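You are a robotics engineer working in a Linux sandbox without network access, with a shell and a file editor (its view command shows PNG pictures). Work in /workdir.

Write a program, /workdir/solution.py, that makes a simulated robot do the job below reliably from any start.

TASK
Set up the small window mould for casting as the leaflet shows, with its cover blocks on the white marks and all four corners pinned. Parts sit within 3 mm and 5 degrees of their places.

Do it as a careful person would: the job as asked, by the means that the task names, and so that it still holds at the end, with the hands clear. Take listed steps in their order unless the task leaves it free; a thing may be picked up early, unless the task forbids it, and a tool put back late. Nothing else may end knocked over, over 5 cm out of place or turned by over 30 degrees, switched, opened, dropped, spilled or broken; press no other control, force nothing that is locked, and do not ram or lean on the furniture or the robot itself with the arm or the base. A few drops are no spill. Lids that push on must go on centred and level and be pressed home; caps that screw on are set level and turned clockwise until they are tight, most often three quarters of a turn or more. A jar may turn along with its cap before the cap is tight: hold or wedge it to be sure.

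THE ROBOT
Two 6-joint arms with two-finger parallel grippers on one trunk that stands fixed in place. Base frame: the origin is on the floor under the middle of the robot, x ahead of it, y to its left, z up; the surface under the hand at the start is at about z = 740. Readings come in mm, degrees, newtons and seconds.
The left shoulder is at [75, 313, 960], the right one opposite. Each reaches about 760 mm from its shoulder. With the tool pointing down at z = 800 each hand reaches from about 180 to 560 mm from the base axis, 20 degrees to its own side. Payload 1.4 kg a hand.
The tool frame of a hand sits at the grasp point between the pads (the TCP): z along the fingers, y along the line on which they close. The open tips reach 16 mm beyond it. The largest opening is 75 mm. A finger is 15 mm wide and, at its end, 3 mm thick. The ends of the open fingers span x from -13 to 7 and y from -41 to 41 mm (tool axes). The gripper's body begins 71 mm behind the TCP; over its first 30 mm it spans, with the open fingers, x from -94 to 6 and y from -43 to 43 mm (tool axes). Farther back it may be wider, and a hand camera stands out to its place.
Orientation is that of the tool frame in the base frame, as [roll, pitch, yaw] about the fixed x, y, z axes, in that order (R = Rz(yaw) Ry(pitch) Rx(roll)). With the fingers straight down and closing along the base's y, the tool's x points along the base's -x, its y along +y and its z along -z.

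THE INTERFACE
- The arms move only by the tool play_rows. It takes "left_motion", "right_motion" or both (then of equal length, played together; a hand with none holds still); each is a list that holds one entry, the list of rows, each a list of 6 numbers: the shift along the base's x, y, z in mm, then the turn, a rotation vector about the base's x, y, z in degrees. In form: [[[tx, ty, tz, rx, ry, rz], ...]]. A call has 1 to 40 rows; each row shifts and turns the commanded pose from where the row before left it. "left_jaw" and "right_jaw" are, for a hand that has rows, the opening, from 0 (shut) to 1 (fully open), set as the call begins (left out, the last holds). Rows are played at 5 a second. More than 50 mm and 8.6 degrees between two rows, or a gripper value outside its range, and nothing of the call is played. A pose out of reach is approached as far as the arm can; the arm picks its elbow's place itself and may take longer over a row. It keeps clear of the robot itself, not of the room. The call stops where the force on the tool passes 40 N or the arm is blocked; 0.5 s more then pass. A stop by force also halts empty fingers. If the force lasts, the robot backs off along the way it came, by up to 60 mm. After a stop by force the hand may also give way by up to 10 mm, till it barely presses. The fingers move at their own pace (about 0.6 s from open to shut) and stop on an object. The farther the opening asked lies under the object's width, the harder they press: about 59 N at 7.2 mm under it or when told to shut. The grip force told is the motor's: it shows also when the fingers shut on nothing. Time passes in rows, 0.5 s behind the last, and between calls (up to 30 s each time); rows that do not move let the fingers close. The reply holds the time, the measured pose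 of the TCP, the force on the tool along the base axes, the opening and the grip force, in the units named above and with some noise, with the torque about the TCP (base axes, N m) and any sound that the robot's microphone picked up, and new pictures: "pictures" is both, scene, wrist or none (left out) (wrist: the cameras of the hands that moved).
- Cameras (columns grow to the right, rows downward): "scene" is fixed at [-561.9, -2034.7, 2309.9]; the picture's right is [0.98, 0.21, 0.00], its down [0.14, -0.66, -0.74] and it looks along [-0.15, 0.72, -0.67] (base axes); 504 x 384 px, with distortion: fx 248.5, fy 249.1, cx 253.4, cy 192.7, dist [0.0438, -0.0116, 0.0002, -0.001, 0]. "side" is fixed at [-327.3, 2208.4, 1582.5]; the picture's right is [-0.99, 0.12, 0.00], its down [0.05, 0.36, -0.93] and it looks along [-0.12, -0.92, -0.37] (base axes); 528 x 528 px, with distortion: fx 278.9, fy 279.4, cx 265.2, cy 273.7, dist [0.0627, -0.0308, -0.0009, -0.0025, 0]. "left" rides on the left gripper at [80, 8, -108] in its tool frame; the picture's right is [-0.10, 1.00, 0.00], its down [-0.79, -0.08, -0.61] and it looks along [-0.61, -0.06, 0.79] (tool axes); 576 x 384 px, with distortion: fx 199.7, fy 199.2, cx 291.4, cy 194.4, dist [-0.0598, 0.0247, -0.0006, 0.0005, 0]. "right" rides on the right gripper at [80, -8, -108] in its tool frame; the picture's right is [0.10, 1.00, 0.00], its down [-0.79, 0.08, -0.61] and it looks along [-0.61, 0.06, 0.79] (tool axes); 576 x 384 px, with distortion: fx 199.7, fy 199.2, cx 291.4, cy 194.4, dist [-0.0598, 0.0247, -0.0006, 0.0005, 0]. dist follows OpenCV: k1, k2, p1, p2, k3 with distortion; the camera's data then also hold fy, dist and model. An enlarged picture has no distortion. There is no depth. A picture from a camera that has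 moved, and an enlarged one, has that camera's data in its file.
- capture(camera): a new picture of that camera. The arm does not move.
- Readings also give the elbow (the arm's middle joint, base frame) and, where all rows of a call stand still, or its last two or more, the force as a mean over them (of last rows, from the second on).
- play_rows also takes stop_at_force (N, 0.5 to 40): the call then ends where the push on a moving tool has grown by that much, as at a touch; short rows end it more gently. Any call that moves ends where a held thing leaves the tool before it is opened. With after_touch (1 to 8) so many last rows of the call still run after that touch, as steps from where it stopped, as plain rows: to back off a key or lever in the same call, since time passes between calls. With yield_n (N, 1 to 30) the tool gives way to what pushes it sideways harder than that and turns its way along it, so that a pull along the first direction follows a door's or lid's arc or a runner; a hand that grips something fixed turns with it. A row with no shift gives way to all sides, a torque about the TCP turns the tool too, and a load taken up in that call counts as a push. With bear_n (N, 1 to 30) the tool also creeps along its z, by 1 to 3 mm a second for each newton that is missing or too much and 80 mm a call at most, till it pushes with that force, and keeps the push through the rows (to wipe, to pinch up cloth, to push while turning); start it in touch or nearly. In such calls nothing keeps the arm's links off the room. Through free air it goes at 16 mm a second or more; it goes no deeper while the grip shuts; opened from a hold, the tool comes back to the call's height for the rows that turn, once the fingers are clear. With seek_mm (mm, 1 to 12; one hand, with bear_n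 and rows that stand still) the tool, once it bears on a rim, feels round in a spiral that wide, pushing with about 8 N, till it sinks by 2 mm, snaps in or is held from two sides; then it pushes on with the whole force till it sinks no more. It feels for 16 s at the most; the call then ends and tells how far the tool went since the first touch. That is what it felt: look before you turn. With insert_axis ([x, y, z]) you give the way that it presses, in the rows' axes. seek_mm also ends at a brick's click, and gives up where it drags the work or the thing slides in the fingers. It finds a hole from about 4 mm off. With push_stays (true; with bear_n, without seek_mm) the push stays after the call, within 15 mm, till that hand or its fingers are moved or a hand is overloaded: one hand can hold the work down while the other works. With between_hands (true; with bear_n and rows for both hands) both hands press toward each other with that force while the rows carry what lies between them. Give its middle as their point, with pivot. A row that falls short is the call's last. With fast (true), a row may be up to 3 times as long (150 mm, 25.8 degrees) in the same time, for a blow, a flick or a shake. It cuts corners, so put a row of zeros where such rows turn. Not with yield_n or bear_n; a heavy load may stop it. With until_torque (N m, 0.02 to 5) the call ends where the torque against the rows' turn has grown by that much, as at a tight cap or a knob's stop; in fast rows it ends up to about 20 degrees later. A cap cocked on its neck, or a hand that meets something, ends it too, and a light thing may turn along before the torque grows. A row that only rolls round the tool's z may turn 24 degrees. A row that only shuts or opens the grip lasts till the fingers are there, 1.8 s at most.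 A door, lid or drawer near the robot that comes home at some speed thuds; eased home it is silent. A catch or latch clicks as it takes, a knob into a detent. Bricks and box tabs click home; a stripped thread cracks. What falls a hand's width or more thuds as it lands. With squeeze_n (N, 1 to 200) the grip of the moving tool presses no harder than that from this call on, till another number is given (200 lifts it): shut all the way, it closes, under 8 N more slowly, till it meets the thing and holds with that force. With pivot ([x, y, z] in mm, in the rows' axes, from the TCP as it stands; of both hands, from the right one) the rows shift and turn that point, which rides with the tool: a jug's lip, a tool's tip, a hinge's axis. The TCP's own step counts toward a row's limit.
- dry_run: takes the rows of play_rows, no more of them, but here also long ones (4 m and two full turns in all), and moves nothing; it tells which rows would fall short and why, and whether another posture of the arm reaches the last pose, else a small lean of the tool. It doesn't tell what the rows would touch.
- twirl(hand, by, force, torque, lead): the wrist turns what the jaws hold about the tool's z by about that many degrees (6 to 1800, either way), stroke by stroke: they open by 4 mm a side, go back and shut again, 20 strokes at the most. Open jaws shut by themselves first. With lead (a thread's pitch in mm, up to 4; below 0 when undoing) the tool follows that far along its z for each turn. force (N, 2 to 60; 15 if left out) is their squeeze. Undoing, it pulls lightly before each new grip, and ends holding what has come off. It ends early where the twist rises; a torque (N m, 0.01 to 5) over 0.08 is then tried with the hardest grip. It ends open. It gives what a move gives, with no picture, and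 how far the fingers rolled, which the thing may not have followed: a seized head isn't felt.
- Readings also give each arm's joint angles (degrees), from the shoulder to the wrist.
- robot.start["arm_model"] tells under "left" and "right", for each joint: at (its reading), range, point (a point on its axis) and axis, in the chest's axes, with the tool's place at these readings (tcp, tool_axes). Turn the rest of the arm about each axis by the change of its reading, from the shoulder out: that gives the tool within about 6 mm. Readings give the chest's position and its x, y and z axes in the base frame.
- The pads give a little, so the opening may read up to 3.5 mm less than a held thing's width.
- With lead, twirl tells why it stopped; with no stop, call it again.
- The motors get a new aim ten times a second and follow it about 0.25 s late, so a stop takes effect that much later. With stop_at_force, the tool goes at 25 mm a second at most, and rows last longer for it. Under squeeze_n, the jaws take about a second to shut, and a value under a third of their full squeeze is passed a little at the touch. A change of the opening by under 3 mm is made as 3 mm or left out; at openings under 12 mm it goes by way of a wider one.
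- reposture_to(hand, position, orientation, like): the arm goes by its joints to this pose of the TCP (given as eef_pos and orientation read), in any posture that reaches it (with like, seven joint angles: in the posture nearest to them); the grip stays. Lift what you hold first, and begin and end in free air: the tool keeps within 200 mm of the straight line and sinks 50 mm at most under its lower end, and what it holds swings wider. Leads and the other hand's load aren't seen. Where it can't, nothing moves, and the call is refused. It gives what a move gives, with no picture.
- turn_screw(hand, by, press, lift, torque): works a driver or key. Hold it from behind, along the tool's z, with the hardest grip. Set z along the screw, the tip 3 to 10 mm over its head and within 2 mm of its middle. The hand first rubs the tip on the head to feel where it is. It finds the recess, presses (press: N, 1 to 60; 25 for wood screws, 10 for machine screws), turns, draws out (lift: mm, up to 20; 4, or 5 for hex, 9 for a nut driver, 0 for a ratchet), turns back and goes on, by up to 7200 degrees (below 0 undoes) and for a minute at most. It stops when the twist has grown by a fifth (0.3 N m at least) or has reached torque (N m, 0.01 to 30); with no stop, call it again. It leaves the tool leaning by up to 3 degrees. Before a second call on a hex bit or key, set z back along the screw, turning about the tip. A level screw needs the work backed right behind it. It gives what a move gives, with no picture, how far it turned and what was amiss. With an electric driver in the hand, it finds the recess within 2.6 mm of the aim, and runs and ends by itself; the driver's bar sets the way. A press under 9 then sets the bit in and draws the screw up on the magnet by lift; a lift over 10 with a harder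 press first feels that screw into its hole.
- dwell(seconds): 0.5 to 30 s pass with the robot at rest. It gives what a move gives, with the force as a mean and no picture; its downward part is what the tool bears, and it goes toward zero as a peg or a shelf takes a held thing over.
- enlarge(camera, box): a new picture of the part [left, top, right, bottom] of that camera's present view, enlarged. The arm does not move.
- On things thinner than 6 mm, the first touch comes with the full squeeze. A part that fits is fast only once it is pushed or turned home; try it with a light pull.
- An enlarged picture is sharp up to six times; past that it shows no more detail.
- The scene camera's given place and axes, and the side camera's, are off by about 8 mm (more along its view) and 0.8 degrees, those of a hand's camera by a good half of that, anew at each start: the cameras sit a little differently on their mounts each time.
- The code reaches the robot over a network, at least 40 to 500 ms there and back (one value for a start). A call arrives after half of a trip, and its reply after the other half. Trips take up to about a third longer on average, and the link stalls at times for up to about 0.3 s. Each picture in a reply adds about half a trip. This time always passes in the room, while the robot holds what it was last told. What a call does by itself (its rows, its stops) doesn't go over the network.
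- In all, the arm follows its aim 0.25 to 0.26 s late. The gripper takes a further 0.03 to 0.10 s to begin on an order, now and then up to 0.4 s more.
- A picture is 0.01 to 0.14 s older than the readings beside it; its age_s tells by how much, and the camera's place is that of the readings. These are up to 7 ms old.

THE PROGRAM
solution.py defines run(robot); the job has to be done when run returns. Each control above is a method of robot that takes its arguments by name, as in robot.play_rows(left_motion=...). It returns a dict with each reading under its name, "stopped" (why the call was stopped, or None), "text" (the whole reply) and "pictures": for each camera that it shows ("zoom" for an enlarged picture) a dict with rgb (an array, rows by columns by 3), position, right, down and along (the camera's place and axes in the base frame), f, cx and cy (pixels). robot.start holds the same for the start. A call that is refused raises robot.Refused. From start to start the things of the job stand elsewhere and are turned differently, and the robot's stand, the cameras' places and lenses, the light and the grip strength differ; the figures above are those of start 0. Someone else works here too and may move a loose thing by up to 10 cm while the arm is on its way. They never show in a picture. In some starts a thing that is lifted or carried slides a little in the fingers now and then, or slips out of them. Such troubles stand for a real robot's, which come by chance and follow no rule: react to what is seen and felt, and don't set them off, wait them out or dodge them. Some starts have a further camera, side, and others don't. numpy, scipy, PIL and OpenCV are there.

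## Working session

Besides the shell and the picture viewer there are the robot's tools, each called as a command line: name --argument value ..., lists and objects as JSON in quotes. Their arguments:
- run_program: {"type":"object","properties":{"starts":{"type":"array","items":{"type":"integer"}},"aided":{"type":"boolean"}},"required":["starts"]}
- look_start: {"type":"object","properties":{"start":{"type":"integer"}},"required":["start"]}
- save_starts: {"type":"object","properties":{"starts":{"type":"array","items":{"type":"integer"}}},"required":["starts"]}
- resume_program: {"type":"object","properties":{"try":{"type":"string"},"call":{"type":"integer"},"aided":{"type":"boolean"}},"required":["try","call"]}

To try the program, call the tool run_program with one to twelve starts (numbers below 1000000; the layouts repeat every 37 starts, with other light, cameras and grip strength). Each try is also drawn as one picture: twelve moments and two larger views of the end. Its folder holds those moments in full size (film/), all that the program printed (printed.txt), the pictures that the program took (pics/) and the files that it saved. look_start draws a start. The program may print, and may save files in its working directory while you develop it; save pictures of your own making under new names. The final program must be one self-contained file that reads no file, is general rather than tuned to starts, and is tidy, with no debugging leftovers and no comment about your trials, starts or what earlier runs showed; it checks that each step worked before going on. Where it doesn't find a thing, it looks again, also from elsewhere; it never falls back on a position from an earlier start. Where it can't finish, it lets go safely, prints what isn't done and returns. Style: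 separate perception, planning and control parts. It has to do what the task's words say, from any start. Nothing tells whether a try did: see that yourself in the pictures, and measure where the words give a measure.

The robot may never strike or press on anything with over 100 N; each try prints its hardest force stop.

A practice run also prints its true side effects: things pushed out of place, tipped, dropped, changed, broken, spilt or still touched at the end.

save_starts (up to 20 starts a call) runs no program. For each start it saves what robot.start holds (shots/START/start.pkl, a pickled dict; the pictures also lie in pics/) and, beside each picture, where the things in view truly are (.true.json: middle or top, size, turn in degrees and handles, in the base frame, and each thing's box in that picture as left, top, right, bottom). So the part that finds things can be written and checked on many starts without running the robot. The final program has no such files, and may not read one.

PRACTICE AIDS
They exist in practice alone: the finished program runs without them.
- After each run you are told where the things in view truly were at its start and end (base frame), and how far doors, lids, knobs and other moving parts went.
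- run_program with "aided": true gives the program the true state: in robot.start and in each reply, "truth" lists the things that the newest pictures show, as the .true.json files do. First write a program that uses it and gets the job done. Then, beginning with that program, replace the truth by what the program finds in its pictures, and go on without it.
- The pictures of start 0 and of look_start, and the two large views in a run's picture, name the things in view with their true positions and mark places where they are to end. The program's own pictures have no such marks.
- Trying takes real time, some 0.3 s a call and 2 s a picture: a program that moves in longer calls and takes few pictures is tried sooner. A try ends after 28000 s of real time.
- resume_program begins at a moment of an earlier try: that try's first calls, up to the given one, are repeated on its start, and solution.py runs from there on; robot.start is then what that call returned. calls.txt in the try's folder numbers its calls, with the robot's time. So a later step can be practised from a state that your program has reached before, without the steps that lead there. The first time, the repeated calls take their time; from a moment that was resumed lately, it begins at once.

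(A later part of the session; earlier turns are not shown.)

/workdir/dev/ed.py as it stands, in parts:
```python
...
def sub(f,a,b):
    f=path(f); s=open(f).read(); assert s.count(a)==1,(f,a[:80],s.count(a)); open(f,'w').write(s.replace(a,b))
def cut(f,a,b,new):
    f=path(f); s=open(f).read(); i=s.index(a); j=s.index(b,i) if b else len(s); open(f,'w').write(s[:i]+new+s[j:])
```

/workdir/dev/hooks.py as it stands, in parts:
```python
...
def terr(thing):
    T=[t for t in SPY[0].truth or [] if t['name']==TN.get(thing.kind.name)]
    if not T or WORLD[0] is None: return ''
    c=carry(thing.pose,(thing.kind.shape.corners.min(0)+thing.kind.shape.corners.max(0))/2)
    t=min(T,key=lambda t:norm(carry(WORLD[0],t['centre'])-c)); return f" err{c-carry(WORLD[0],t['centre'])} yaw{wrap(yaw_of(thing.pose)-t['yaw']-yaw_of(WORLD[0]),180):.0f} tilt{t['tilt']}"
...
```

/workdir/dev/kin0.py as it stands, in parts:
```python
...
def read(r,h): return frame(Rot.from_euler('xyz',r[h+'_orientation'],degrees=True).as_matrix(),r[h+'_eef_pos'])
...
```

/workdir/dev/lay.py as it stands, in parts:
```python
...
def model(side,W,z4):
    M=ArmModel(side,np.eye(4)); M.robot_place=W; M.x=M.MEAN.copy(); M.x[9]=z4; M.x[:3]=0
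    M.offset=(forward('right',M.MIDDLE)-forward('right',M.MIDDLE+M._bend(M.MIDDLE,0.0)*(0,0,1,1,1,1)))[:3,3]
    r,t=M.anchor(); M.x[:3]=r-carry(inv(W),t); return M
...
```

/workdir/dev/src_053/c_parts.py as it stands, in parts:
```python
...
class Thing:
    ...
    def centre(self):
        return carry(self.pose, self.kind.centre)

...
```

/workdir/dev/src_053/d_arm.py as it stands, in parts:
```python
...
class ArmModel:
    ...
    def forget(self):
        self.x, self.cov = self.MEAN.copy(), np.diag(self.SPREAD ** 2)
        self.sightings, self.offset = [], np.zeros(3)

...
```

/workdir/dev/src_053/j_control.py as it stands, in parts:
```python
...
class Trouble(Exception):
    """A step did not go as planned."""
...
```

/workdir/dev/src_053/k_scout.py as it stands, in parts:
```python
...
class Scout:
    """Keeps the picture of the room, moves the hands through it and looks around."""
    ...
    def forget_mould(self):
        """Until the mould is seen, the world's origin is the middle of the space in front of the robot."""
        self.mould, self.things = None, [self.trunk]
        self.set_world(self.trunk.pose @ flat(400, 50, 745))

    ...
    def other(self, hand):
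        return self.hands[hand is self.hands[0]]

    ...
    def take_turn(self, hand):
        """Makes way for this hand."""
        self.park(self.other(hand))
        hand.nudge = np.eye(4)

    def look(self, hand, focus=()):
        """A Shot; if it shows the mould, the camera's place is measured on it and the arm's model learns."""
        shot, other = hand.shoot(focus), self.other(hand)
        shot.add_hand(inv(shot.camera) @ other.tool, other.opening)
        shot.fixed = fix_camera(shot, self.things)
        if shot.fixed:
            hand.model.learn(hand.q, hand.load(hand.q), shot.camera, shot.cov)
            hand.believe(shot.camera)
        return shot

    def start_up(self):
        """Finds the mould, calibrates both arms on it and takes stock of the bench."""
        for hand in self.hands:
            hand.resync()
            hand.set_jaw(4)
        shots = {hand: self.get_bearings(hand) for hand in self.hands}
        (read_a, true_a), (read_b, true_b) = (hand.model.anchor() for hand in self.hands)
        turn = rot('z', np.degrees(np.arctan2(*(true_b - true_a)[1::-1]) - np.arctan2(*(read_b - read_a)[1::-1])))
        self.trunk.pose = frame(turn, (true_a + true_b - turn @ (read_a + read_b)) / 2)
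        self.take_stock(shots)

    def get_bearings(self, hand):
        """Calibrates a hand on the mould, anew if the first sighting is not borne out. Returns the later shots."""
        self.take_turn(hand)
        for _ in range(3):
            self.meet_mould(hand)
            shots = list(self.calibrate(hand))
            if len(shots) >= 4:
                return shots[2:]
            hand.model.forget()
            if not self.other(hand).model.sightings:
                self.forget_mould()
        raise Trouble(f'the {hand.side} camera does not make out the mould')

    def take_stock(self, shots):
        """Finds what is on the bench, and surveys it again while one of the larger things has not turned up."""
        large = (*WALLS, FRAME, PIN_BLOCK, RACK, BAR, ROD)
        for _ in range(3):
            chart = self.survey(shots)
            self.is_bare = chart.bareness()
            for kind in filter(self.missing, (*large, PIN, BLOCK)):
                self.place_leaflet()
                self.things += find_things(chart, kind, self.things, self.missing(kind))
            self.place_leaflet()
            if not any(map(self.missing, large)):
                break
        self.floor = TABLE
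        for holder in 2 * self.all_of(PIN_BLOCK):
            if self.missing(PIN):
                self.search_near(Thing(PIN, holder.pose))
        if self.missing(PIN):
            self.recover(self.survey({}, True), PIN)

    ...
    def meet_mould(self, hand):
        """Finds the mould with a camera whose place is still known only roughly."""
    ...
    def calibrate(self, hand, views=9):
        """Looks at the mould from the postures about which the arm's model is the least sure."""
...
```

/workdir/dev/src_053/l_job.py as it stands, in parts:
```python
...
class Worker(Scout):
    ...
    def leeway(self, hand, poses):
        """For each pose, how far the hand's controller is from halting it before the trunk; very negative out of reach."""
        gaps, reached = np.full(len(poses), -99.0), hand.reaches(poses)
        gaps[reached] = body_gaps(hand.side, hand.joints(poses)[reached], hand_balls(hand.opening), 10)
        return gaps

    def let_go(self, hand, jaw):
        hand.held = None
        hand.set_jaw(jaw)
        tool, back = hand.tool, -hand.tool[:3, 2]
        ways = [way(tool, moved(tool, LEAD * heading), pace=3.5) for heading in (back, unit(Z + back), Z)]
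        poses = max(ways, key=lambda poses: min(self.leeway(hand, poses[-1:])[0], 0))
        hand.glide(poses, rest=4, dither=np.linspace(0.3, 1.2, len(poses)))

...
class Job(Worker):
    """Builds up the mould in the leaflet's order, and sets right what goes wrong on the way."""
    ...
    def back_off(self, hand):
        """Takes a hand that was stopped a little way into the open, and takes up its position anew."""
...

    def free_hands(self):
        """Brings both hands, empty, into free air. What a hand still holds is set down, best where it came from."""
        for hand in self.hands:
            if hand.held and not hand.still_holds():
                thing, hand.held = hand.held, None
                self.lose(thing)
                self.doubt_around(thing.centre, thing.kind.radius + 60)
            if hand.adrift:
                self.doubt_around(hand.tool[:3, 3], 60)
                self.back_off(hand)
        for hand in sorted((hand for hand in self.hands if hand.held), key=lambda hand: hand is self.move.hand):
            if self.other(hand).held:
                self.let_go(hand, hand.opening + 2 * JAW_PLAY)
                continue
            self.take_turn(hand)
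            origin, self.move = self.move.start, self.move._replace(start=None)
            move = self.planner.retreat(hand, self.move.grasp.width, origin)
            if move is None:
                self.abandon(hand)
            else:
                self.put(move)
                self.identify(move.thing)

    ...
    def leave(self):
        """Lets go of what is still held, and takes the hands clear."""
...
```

```bash
cd /workdir && cat dev/mk.py dev/hooks.py dev/ed.py && grep -n "def leeway" -A6 src/l_job.py && grep -n "leeway\|back_off" src/*.py && sed -n 10,17p src/l_job.py
```

```text
# builds solution.py = src (+ dev add-ons given as arguments)
import sys,glob
src=''.join(open(f).read() for f in sorted(glob.glob('src/*.py')))
for f in sys.argv[1:]: src+='\n'+open(f).read()
compile(src,'solution.py','exec'); open('solution.py','w').write(src); print('built',src.count('\n'),'lines')

import pickle,contextlib,time,traceback,sys
cv2.setNumThreads(1); np.set_printoptions(precision=1,suppress=True,linewidth=200)
WALL=collections.Counter(); DATA=[]; JOB=[None]; SPY=[None]; WORLD=[None]
TN={'cover block':'cover block','ribbed rod':'ribbed rod','grille bar':'short grille bar','core frame':'core frame','long wall':'long mould wall','short wall':'short mould wall','corner pin':'corner pin','bar rest':'bar rest','pin block':'pin block'}
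def pack(p): return {k:(cv2.imencode('.jpg',np.ascontiguousarray(v[:,:,::-1]),[1,97])[1] if k=='rgb' else v) for k,v in p.items()}
class Spy:
    def __init__(s,r): s.r=r; s.start=r.start; s.Refused=r.Refused; s.n=0; s.t=0; s.pics=[]; s.truth=r.start.get('truth'); s.world(s.truth)
    def world(s,truth):
        for t in truth or []:
            if t['name']=='mould pallet' and WORLD[0] is None: WORLD[0]=inv(flat(*t['centre'][:2],745,wrap(t['yaw']+90,180)))
    def __getattr__(s,name):
        def call(**k):
            w=time.time(); out=getattr(s.r,name)(**k); key=name+'P'*bool(k.get('pictures')); WALL[key]+=time.time()-w; WALL['n'+key]+=1; s.n+=1; s.t=out.get('t',s.t)
            if out.get('stopped'): print('STOP',s.n,out['stopped'])
            for l in out['text'].split('\n'):
                if 'out of reach' in l or 'short by' in l: print('SHORTROW',s.n,l[:400],[(h,out[h+'_eef_pos'],out[h+'_joint angles']) for h in SIDES if l.startswith(h)])
            snd=[l for l in out['text'].split('\n') if 'sound' in l.lower() or 'heard' in l.lower()]
            if snd: print('SOUND',s.n,snd)
            if k.get('pictures'): s.pics=[]; s.truth=out.get('truth'); s.world(s.truth)
            s.pics+=list((out.get('pictures') or {}).values()); s.last=out
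            return out
        return call
def terr(thing):
    T=[t for t in SPY[0].truth or [] if t['name']==TN.get(thing.kind.name)]
    if not T or WORLD[0] is None: return ''
    c=carry(thing.pose,(thing.kind.shape.corners.min(0)+thing.kind.shape.corners.max(0))/2)
    t=min(T,key=lambda t:norm(carry(WORLD[0],t['centre'])-c)); return f" err{c-carry(WORLD[0],t['centre'])} yaw{wrap(yaw_of(thing.pose)-t['yaw']-yaw_of(WORLD[0]),180):.0f} tilt{t['tilt']}"
def state(): return [(t.kind.name,t.pose,t.goal is not None) for t in JOB[0].things]
def hook(owner,name):
    def deco(f):
        old=getattr(owner,name) if owner else globals()[name]
        new=lambda *a,**k: f(old,*a,**k)
        setattr(owner,name,new) if owner else globals().__setitem__(name,new)
    return deco
@hook(Hand,'shoot')
def _(old,self,focus=()):
    shot=old(self,focus); shot.n=self.robot.n
    shot.rec=dict(n=self.robot.n,side=self.side,q=self.q,opening=self.opening,pics=[pack(p) for p in self.robot.pics],truth=self.robot.truth,camera0=shot.camera,cov0=shot.cov,seat=self.model.seat,
                  held=self.held and (self.held.kind.name,self.grip),things=state(),measures=[])
    DATA.append(shot.rec); return shot
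CALLS=[]
@hook(Hand,'_read')
def _(old,self,reply):
    out=old(self,reply)
    if hasattr(self,'aim'): CALLS.append(dict(n=self.robot.n,side=self.side,by=[f.name for f in traceback.extract_stack(limit=9) if f.name not in('_','<lambda>')],q=self.q,aim=backward(self.side,self.aim),bias=self.bias,load=self.load(self.q),tool=self.tool,force=reply[self.side+'_wrist_force'],opening=self.opening))
    return out
ROUTES=[]
@hook(Hand,'travel')
def _(old,self,qs,gaps,rest=3): ROUTES.append(dict(n=self.robot.n,side=self.side,tools=self.tools(qs).astype(np.float32),gaps=gaps,held=self.held and self.held.kind.name)); return old(self,qs,gaps,rest)
@hook(Scout,'__init__')
def _(old,self,robot): JOB[0]=self; old(self,robot)
@hook(Scout,'look')
def _(old,self,hand,focus=()):
    shot=old(self,hand,focus); shot.rec.update(camera=shot.camera,cov=shot.cov,fixed=shot.fixed,hands=[(p,m) for _,p,m in shot.hands],things=state())
    if self.floor<0: print(f'    look {shot.n} {hand.side[0]} '+(f"fix{untwist(inv(shot.rec['camera0'])@shot.camera)}" if shot.fixed else 'free'))
    return shot
@hook(None,'measure')
def _(old,shot,thing,things,cov,starts=None):
    before,c0=thing.pose,thing.centre; cam=shot.camera; scov=shot.cov; fit,cov2=old(shot,thing,things,cov,starts)
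    shot.rec['measures'].append(dict(index=things.index(thing),before=before,after=thing.pose,cov=cov,starts=starts,camera=cam,camera2=shot.camera,scov=scov))
    print(f'      measure n{fit.count} sup{fit.support:.2f} sc{fit.score:.0f} d{np.r_[thing.centre-c0,step(before,thing.pose)[3:]]} sig{np.sqrt(np.diag(cov2))[:3]} cam{carry(shot.camera@inv(cam),c0)-c0}'+terr(thing)); return fit,cov2
@hook(Hand,'settle')
def _(old,self,*a,**k):
    n=self.robot.n; miss=old(self,*a,**k); print(f'    settle {self.robot.n} x{self.robot.n-n} {miss}'); return miss
@hook(None,'find_things')
def _(old,chart,kind,things,count,fallen=False,phantoms=()):
    F=old(chart,kind,things,count,fallen,phantoms)
    print(f'  stock {kind.name}',[(*t.centre[:2].round(),) for t in F].__repr__().replace('np.float64','').replace('np.float32',''),'FALLEN' if fallen else '' if len(F)>=count else 'SHORT'); return F
@hook(Scout,'identify')
def _(old,self,thing):
    try: old(self,thing)
    except Missing: print(f'  IDENT {SPY[0].n} no {thing.kind.name} at {thing.centre.round()}'); raise
    print(f'  IDENT {SPY[0].n} {thing.kind.name} at {thing.centre.round()} z-axis {thing.pose[:3,2]}'+terr(thing))
@hook(Worker,'carry_out')
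def _(old,self,m):
    f=lambda P:f"{carry(P,m.thing.kind.centre)[:2].round()} lean{180-lean_of(P@m.grasp.tool):.0f}"
    print(f'MOVE {SPY[0].n} {m.thing.kind.name} {m.hand.side} risk{m.risk:.1f} {f(m.start)} -> {f(m.end)} '+('goal' if m.goal is not None else 'handover' if m.onward else 'stage' if not m.stroke else f"RAKE {m.stroke.pushed.kind.name} {m.stroke.pushed.centre[:2].round()} by {m.stroke.motion[:2,3].round()}" if m.stroke.pushed else f"DRAG to {carry(m.stroke.motion,m.thing.centre)[:2].round()} turn {yaw_of(m.stroke.motion):.0f}")+f' grip{carry(inv(m.grasp.tool),m.thing.kind.centre)} askew{int(m.grasp.rough)}'); old(self,m)
    m=m.onward or m
    if m.stroke: return
    print(f'  CHECK {SPY[0].n} off {m.thing.centre-carry(m.end,m.thing.kind.centre)}',np.array(m.thing.misfit(m.end)))
@hook(Worker,'pick')
def _(old,self,m): old(self,m); print(f'  picked {SPY[0].n} opening {m.hand.opening}')
@hook(Worker,'lower')
def _(old,self,hand,tools,press):
    ok=old(self,hand,tools,press); print(f'  lower {SPY[0].n} {ok} {step(tools[-1],hand.tools(hand.q,hand.weight if press else 0))}'); return ok
@hook(Job,'judge')
def _(old,self,thing,goal,strict):
    ok=old(self,thing,goal,strict)
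    if not ok and not self.move or self.move and self.move.thing is not thing: print(f'REVIEW {SPY[0].n} {thing.kind.name} {ok} {thing.centre-carry(goal,thing.kind.centre)}',np.array(thing.misfit(goal)))
    return ok
BENCH_BACK = Kind('back of the bench', Shape([box(388, 700, -175, 350, TABLE, 270), box(335, 700, -620, -280, TABLE, 46)], spacing=50))
SAMPLE,LEAFLET=BACKDROP,LEAFLET_SIDE
KINDS={k.name:k for k in STEPS+(RACK,PIN_BLOCK,MOULD,TRUNK,BENCH_BACK,SAMPLE,LEAFLET)}; KINDS['sample window']=SAMPLE; KINDS['half of the leaflet stand']=LEAFLET
def freeze(J):
    gi=lambda t,g:None if g is None else [x is g for x in t.kind.goals].index(True)
    return dict(n=SPY[0].n,world=WORLD[0],things=[(t.kind.name,t.pose,gi(t,t.goal),gi(t,t.bound_for)) for t in J.things],bare=J.is_bare and J.is_bare.args,
        lost=[(t.kind.name,t.pose) for t in J.lost],doubtful=[J.things.index(t) for t in J.doubtful if t in J.things],
        hands=[{**{k:v for k,v in h.__dict__.items() if k not in('robot','model','held')},'model':dict(h.model.__dict__,sightings=list(h.model.sightings)),'held':h.held and J.things.index(h.held)} for h in J.hands],
        rest={k:v for k,v in J.__dict__.items() if k in('rng','floor')})
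def thaw(S,robot):
    J=Job.__new__(Job); J.__dict__.update(S['rest']); JOB[0]=J; WORLD[0]=S['world']; J.things=[]; J.hands=[]; J.robot=robot
    for n,P,g,*b in S['things']:
        t=Thing(KINDS[n],P); t.goal,t.bound_for=(None if x is None else t.kind.goals[x] for x in (g,(b or [None])[0])); J.things.append(t)
    J.trunk,J.mould=J.things[:2]; J.is_bare=S['bare'] and functools.partial(look_up,*S['bare'])
    J.planner,J.move,J.setbacks,J.phantoms=Planner(J),None,collections.Counter(),[]; J.lost=[Thing(KINDS[n],P) for n,P in S.get('lost',[])]; J.doubtful=[J.things[i] for i in S.get('doubtful',[])]
    for d in S['hands']:
        h=Hand.__new__(Hand); h.halts=0; h.__dict__.update(d); h.robot=robot; h.model=ArmModel.__new__(ArmModel); h.model.__dict__.update(d['model']); h.model.offset=d['model'].get('offset',np.zeros(3)); 'offset' in d['model'] or [h.model.refit() for _ in range(3)]; h.held=d['held'] and J.things[d['held']]; J.hands.append(h)
    return J
@hook(Job,'review')
def _(old,self):
    pickle.dump(freeze(self),open(f'state{SPY[0].n:04d}.pkl','wb')); print(f'STATE {SPY[0].n} cpu {time.process_time():.0f} mem {__import__("resource").getrusage(0).ru_maxrss//1000}')
    if sum(self.setbacks.values())>DEV_SETBACKS or SPY[0].n>DEV_CALLS: raise RuntimeError('dev limit')
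    return old(self)
@hook(Job,'free_hands')
def _(old,self):
    if any(h.held or h.adrift for h in self.hands): print('RECOVER',SPY[0].n,[(h.held and h.held.kind.name,h.adrift,h.opening) for h in self.hands])
    old(self)
DEV_SETBACKS=24; DEV_CALLS=1600
_run=run; PROFILE=False
def run(robot):
    import cProfile; prof=cProfile.Profile(time.process_time) if PROFILE else cProfile.Profile(); PROFILE and prof.enable()
    t0=time.process_time(); spy=SPY[0]=Spy(robot)
    with open('log.txt','w',buffering=1) as f, contextlib.redirect_stdout(f):
        try: (globals().get('experiment') or _run)(spy)
        except Exception as e: print('EXC',repr(e),[f'{x.name}:{x.lineno}' for x in traceback.extract_tb(e.__traceback__) if x.name not in('_','<lambda>')])
        finally:
            J=JOB[0]; print('calls',spy.n,'t',spy.t,'cpu',round(time.process_time()-t0),'placed',sum(t.goal is not None for t in J.things))
            prof.disable(); prof.dump_stats('prof.out'); print('wall',{k:round(v) for k,v in WALL.items()})
            pickle.dump(freeze(J),open('last.pkl','wb'))
            pickle.dump(dict(shots=DATA,calls=CALLS,routes=ROUTES,models={h.side:h.model.__dict__ for h in J.hands},things=state(),world=WORLD[0]),open('data.pkl','wb'))
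    print(''.join(open('log.txt').readlines()[-3:]))
def path(f): return f if f.startswith('dev/') else 'src/'+f+('' if f.endswith('.py') else '.py')
def sub(f,a,b):
    f=path(f); s=open(f).read(); assert s.count(a)==1,(f,a[:80],s.count(a)); open(f,'w').write(s.replace(a,b))
def cut(f,a,b,new):
    f=path(f); s=open(f).read(); i=s.index(a); j=s.index(b,i) if b else len(s); open(f,'w').write(s[:i]+new+s[j:])
222:    def leeway(self, hand, poses):
223-        """For each pose, how far the hand's controller is from halting it before the trunk; very negative out of reach."""
224-        gaps, reached = np.full(len(poses), -99.0), hand.reaches(poses)
225-        gaps[reached] = body_gaps(hand.side, hand.joints(poses)[reached], hand_balls(hand.opening), 10)
226-        return gaps
227-
228-    def let_go(self, hand, jaw):
src/g_chart.py:169:def come_to_rest(thing, ground, leeway, slopes=(0,)):
src/g_chart.py:170:    """Lays the thing on what is under it, at one of the slopes. Tells whether that was within `leeway` of its height."""
src/g_chart.py:173:    near = heights < points[:, 2].min() + leeway + np.max(slopes) * norm(arms, axis=1)
src/g_chart.py:179:    return abs(rises[best]) < leeway
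src/i_plan.py:47:    spare, leeway = hand.model.slack(hand.model.rough_joints(tools)) + 1, np.full(len(tools), 24.0)
src/i_plan.py:57:                leeway[some] = np.minimum.reduce([leeway[some], *(body_gaps(hand.side, q, balls, 24) for q in (qs, qs - sag))])
src/i_plan.py:58:    risk = 4 * tight + 3 * np.exp(-np.maximum(spare, 0) / 3) + 6 * np.exp(-np.maximum(leeway, 0) / 4)
src/i_plan.py:60:    risks[index] = np.where((spare > 1.5) & (tight < 0.65) & (leeway > -1), risk, np.inf)
src/l_job.py:222:    def leeway(self, hand, poses):
src/l_job.py:233:        poses = max(ways, key=lambda poses: min(self.leeway(hand, poses[-1:])[0], 0))
src/l_job.py:302:    def back_off(self, hand):
src/l_job.py:307:        merits = [np.minimum(room.gaps(poses, balls, cap=10), self.leeway(hand, poses)).mean() for poses in ways] + luck
src/l_job.py:321:                self.back_off(hand)
class Worker(Scout):
    """Carries out Moves, and measures by sight before, during and after each."""

    def __init__(self, robot):
        super().__init__(robot)
        self.move = None

    def inspect(self, hand, thing):
```

```bash
cd /workdir && cat > dev/ee.py <<'EOF'
from ed import *
s=open('src/l_job.py').read()
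i=s.index('    def leeway(self'); j=s.index('    def let_go(self'); leeway=s[i:j]
i=s.index('    def back_off(self'); j=s.index('    def free_hands(self'); back=s[i:j]
sub('l_job',leeway,''); sub('l_job',back,'')
sub('k_scout','    def look(self, hand, focus=()):',leeway+back+'''    def persist(self, task, *arguments):
        """Does a task that needs no grip. After a setback, a hand that was stopped backs off and the task is begun anew."""
        for _ in range(5):
            try:
                for hand in self.hands:
                    if hand.adrift:
                        self.back_off(hand)
                return task(*arguments)
            except Trouble as trouble:
                print(trouble)
        raise Trouble('there were too many setbacks')

    def look(self, hand, focus=()):''')
sub('k_scout','shots = {hand: self.get_bearings(hand) for hand in self.hands}','shots = {hand: self.persist(self.get_bearings, hand) for hand in self.hands}')
sub('k_scout','        self.take_stock(shots)\n','        self.persist(self.take_stock, shots)\n')
cut('k_scout','    def get_bearings(','    def take_stock(','''    def get_bearings(self, hand):
        """Calibrates a hand on the mould from scratch. Returns the later shots."""
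        self.take_turn(hand)
        hand.model.forget()
        if not self.other(hand).model.sightings:
            self.forget_mould()
        self.meet_mould(hand)
        shots = list(self.calibrate(hand))
        if len(shots) < 4:
            raise Trouble(f'the {hand.side} camera does not make out the mould')
        return shots[2:]

''')
EOF
python dev/ee.py && diff -r dev/src_053 src | head -120
cat > dev/ex_start.py <<'EOF'
def experiment(robot):
    job=Job(robot); fired=set()
    old=Scout.go
    def go(self,hand,goal,rest=3):
        old(self,hand,goal,rest)
        by=[f.name for f in traceback.extract_stack()]
        key='sweep' if 'sweep' in by and hand.side=='left' else 'cal' if 'calibrate' in by and hand.side=='right' and len(hand.model.sightings)>1 else None
        if key and key not in fired:
            fired.add(key); hand.aim,hand.adrift=hand.reading,True; raise Trouble('injected '+key)
    Scout.go=go
    job.start_up(); job.leave()
    for t in job.things: print(t.kind.name,t.centre.round(),terr(t))
EOF
python dev/mk.py dev/hooks.py dev/ex_start.py
```

```text
diff -r dev/src_053/k_scout.py src/k_scout.py
69a70,97
>     def leeway(self, hand, poses):
>         """For each pose, how far the hand's controller is from halting it before the trunk; very negative out of reach."""
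>         gaps, reached = np.full(len(poses), -99.0), hand.reaches(poses)
>         gaps[reached] = body_gaps(hand.side, hand.joints(poses)[reached], hand_balls(hand.opening), 10)
>         return gaps
> 
>     def back_off(self, hand):
>         """Takes a hand that was stopped a little way into the open, and takes up its position anew."""
>         balls, tool, room = self.balls(hand), hand.tool, self.room(hand)
>         ways = [way(tool, moved(tool, 25 * unit(heading))) for heading in (Z, -tool[:3, 2], Z + X, Z - X, Z + Y, Z - Y, X)]
>         luck = self.rng.uniform(0, 1 + 4 * hand.halts, len(ways))
>         merits = [np.minimum(room.gaps(poses, balls, cap=10), self.leeway(hand, poses)).mean() for poses in ways] + luck
>         hand.halts += 1
>         hand.glide(ways[np.argmax(merits)], rest=3, dither=0)
>         hand.resync()
> 
>     def persist(self, task, *arguments):
>         """Does a task that needs no grip. After a setback, a hand that was stopped backs off and the task is begun anew."""
>         for _ in range(5):
>             try:
>                 for hand in self.hands:
>                     if hand.adrift:
>                         self.back_off(hand)
>                 return task(*arguments)
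>             except Trouble as trouble:
>                 print(trouble)
>         raise Trouble('there were too many setbacks')
> 
85c113
<         shots = {hand: self.get_bearings(hand) for hand in self.hands}
---
>         shots = {hand: self.persist(self.get_bearings, hand) for hand in self.hands}
89c117
<         self.take_stock(shots)
---
>         self.persist(self.take_stock, shots)
92c120
<         """Calibrates a hand on the mould, anew if the first sighting is not borne out. Returns the later shots."""
---
>         """Calibrates a hand on the mould from scratch. Returns the later shots."""
94,102c122,129
<         for _ in range(3):
<             self.meet_mould(hand)
<             shots = list(self.calibrate(hand))
<             if len(shots) >= 4:
<                 return shots[2:]
<             hand.model.forget()
<             if not self.other(hand).model.sightings:
<                 self.forget_mould()
<         raise Trouble(f'the {hand.side} camera does not make out the mould')
---
>         hand.model.forget()
>         if not self.other(hand).model.sightings:
>             self.forget_mould()
>         self.meet_mould(hand)
>         shots = list(self.calibrate(hand))
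>         if len(shots) < 4:
>             raise Trouble(f'the {hand.side} camera does not make out the mould')
>         return shots[2:]
diff -r dev/src_053/l_job.py src/l_job.py
222,227d221
<     def leeway(self, hand, poses):
<         """For each pose, how far the hand's controller is from halting it before the trunk; very negative out of reach."""
<         gaps, reached = np.full(len(poses), -99.0), hand.reaches(poses)
<         gaps[reached] = body_gaps(hand.side, hand.joints(poses)[reached], hand_balls(hand.opening), 10)
<         return gaps
< 
301,310d294
< 
<     def back_off(self, hand):
<         """Takes a hand that was stopped a little way into the open, and takes up its position anew."""
<         balls, tool, room = self.balls(hand), hand.tool, self.room(hand)
<         ways = [way(tool, moved(tool, 25 * unit(heading))) for heading in (Z, -tool[:3, 2], Z + X, Z - X, Z + Y, Z - Y, X)]
<         luck = self.rng.uniform(0, 1 + 4 * hand.halts, len(ways))
<         merits = [np.minimum(room.gaps(poses, balls, cap=10), self.leeway(hand, poses)).mean() for poses in ways] + luck
<         hand.halts += 1
<         hand.glide(ways[np.argmax(merits)], rest=3, dither=0)
<         hand.resync()
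built 3146 lines
```

run_program --starts '[217]' --aided true

```text
start 217: the program ran to its end; ended at 444 s after 123 calls; force stops 0; side effects: none; picture: runs/054_start217/film.png
truly, at the start (base frame, mm): cover block middle [430.0, -498.0, 748.0], turned -10.0 degrees; cover block middle [631.0, -521.0, 748.0], turned 142.0 degrees; cover block middle [697.0, -367.0, 748.0], turned -22.0 degrees; short grille bar middle [465.0, -243.0, 762.0], turned -3.0 degrees; short grille bar middle [463.0, -281.0, 762.0], turned -3.0 degrees; short grille bar middle [461.0, -319.0, 762.0], turned -3.0 degrees; short grille bar middle [459.0, -357.0, 762.0], turned -3.0 degrees; ribbed rod middle [457.0, -395.0, 759.0], turned -3.0 degrees; ribbed rod middle [455.0, -433.0, 759.0], turned -3.0 degrees; core frame middle [710.0, 9.0, 749.0], turned -90.0 degrees; long mould wall middle [434.0, 353.0, 765.0], turned 2.0 degrees; long mould wall middle [501.0, 508.0, 765.0], turned -176.0 degrees; short mould wall middle [424.0, 233.0, 767.0], turned 4.0 degrees; short mould wall middle [409.0, 290.0, 767.0], turned 2.0 degrees; corner pin middle [767.0, 186.0, 749.0], turned 172.0 degrees; corner pin middle [632.0, 161.0, 749.0], turned -171.0 degrees
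truly, at the end (base frame, mm): cover block middle [716.0, -173.0, 748.0], turned -123.0 degrees; cover block middle [430.0, -498.0, 748.0], turned -10.0 degrees; cover block middle [631.0, -521.0, 748.0], turned 142.0 degrees; cover block middle [697.0, -367.0, 748.0], turned -22.0 degrees; short grille bar middle [465.0, -243.0, 762.0], turned -3.0 degrees; short grille bar middle [463.0, -281.0, 762.0], turned -3.0 degrees; short grille bar middle [461.0, -319.0, 762.0], turned -3.0 degrees; short grille bar middle [459.0, -357.0, 762.0], turned -3.0 degrees; ribbed rod middle [457.0, -395.0, 759.0], turned -3.0 degrees; ribbed rod middle [455.0, -433.0, 759.0], turned -3.0 degrees; core frame middle [710.0, 9.0, 749.0], turned -90.0 degrees; long mould wall middle [434.0, 353.0, 765.0], turned 2.0 degrees; long mould wall middle [501.0, 508.0, 765.0], turned -176.0 degrees; short mould wall middle [424.0, 233.0, 767.0], turned 4.0 degrees; short mould wall middle [409.0, 290.0, 767.0], turned 2.0 degrees; corner pin middle [767.0, 186.0, 749.0], turned 172.0 degrees
side of the leaflet stand [   0. -120.    0.] 
calls 123 t 443.4 cpu 52 placed 0
wall {'reposture_to': 1, 'nreposture_to': 5, 'play_rows': 73, 'nplay_rows': 66, 'play_rowsP': 39, 'nplay_rowsP': 52}
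```

```bash
cd /workdir && cat runs/054_start217/log.txt | cut -c1-250 | head -70; python dev/mk.py && awk 'length>140' solution.py | wc -l && python -c "import solution" && cp solution.py dev/solution_055.py && rm -rf dev/src_055 && cp -r src dev/src_055 && python -c "
import random
print([random.SystemRandom().randrange(1000,1000000) for _ in range(12)])"
```

```text
SHORTROW 22 left hand out of reach, approached as far as the arm can: row 31 (row 31: the arm would meet the robot's body; short by 4.0 mm and 1.0 degrees) [('left', [186.6, -114.6, 930.8], [90.7, 47.8, 0.0, 63.2, 74.4, 132.7, -35.0])]
the left arm stopped: it does not get any farther
injected cal
injected sweep
  stock long wall [((5.0), (344.0)), ((70.0), (516.0))] 
  stock short wall [((-6.0), (227.0)), ((-22.0), (283.0))] 
  stock core frame [((279.0), (9.0))] 
  stock pin block [((209.0), (263.0))] 
  stock bar rest [((30.0), (-338.0))] 
  stock grille bar [((36.0), (-243.0)), ((31.0), (-319.0)), ((34.0), (-281.0)), ((28.0), (-357.0))] 
  stock ribbed rod [((26.0), (-433.0)), ((31.0), (-396.0))] 
  stock corner pin [((200.0), (171.0)), ((281.0), (235.0)), ((339.0), (196.0)), ((211.0), (344.0))] 
  stock cover block [((0.0), (-498.0)), ((266.0), (-366.0)), ((284.0), (-172.0)), ((201.0), (-521.0))] 
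trunk [-430.   -0. -745.] 
mould [0. 0. 0.] 
sample window and leaflet [0. 0. 0.] 
long wall [  5. 344.  14.]  err[ 0.4 -1.4  0. ] yaw-1 tilt0
long wall [ 70. 516.  14.]  err[-0.3 -0.2 -0. ] yaw-1 tilt0
short wall [ -6. 227.  23.]  err[-0.7 -1.1 -0.5] yaw-0 tilt0
short wall [-22. 283.  23.]  err[-1.2 -2.1 -0.5] yaw-1 tilt0
core frame [279.   9.   5.]  err[-1.3  0.  -0. ] yaw-0 tilt0
pin block [209. 263.  12.] 
bar rest [  30. -338.    3.] 
grille bar [  36. -243.   17.]  err[ 1.   0.1 -0. ] yaw-0 tilt0
grille bar [  31. -319.   17.]  err[0. 0. 0.] yaw-0 tilt0
grille bar [  34. -281.   17.]  err[0.5 0.4 0. ] yaw-0 tilt0
grille bar [  28. -357.   17.]  err[-1.3  0.4  0. ] yaw-0 tilt0
ribbed rod [  26. -433.   14.]  err[ 1.3 -0.5  0. ] yaw-0 tilt0
ribbed rod [  31. -396.   14.]  err[ 4.4 -0.6 -0. ] yaw-0 tilt0
corner pin [200. 171.   4.]  err[-134.8  -25.    -0.1] yaw-70 tilt91
corner pin [281. 235.   4.]  err[-51.7  39.6  -0.2] yaw-56 tilt91
corner pin [339. 196.   4.]  err[ 1.5 -0.5 -0.2] yaw-83 tilt91
corner pin [211. 344.   4.]  err[-116.6  154.5   -0.1] yaw-40 tilt91
cover block [   0. -498.    3.]  err[ 0.4 -0.5  0.5] yaw0 tilt0
cover block [ 266. -366.    3.]  err[-0.6  0.6  0.5] yaw0 tilt0
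cover block [ 284. -172.    3.]  err[-1.7  0.8  0.5] yaw0 tilt0
cover block [ 201. -521.    3.]  err[-0.3  0.1  0.5] yaw-0 tilt0
side of the leaflet stand [  0. 139.   0.] 
side of the leaflet stand [   0. -120.    0.] 
calls 123 t 443.4 cpu 52 placed 0
wall {'reposture_to': 1, 'nreposture_to': 5, 'play_rows': 73, 'nplay_rows': 66, 'play_rowsP': 39, 'nplay_rowsP': 52}
built 3000 lines
0
[686005, 951713, 399391, 475400, 777269, 631702, 203141, 482566, 906386, 661418, 4696, 871727]
```

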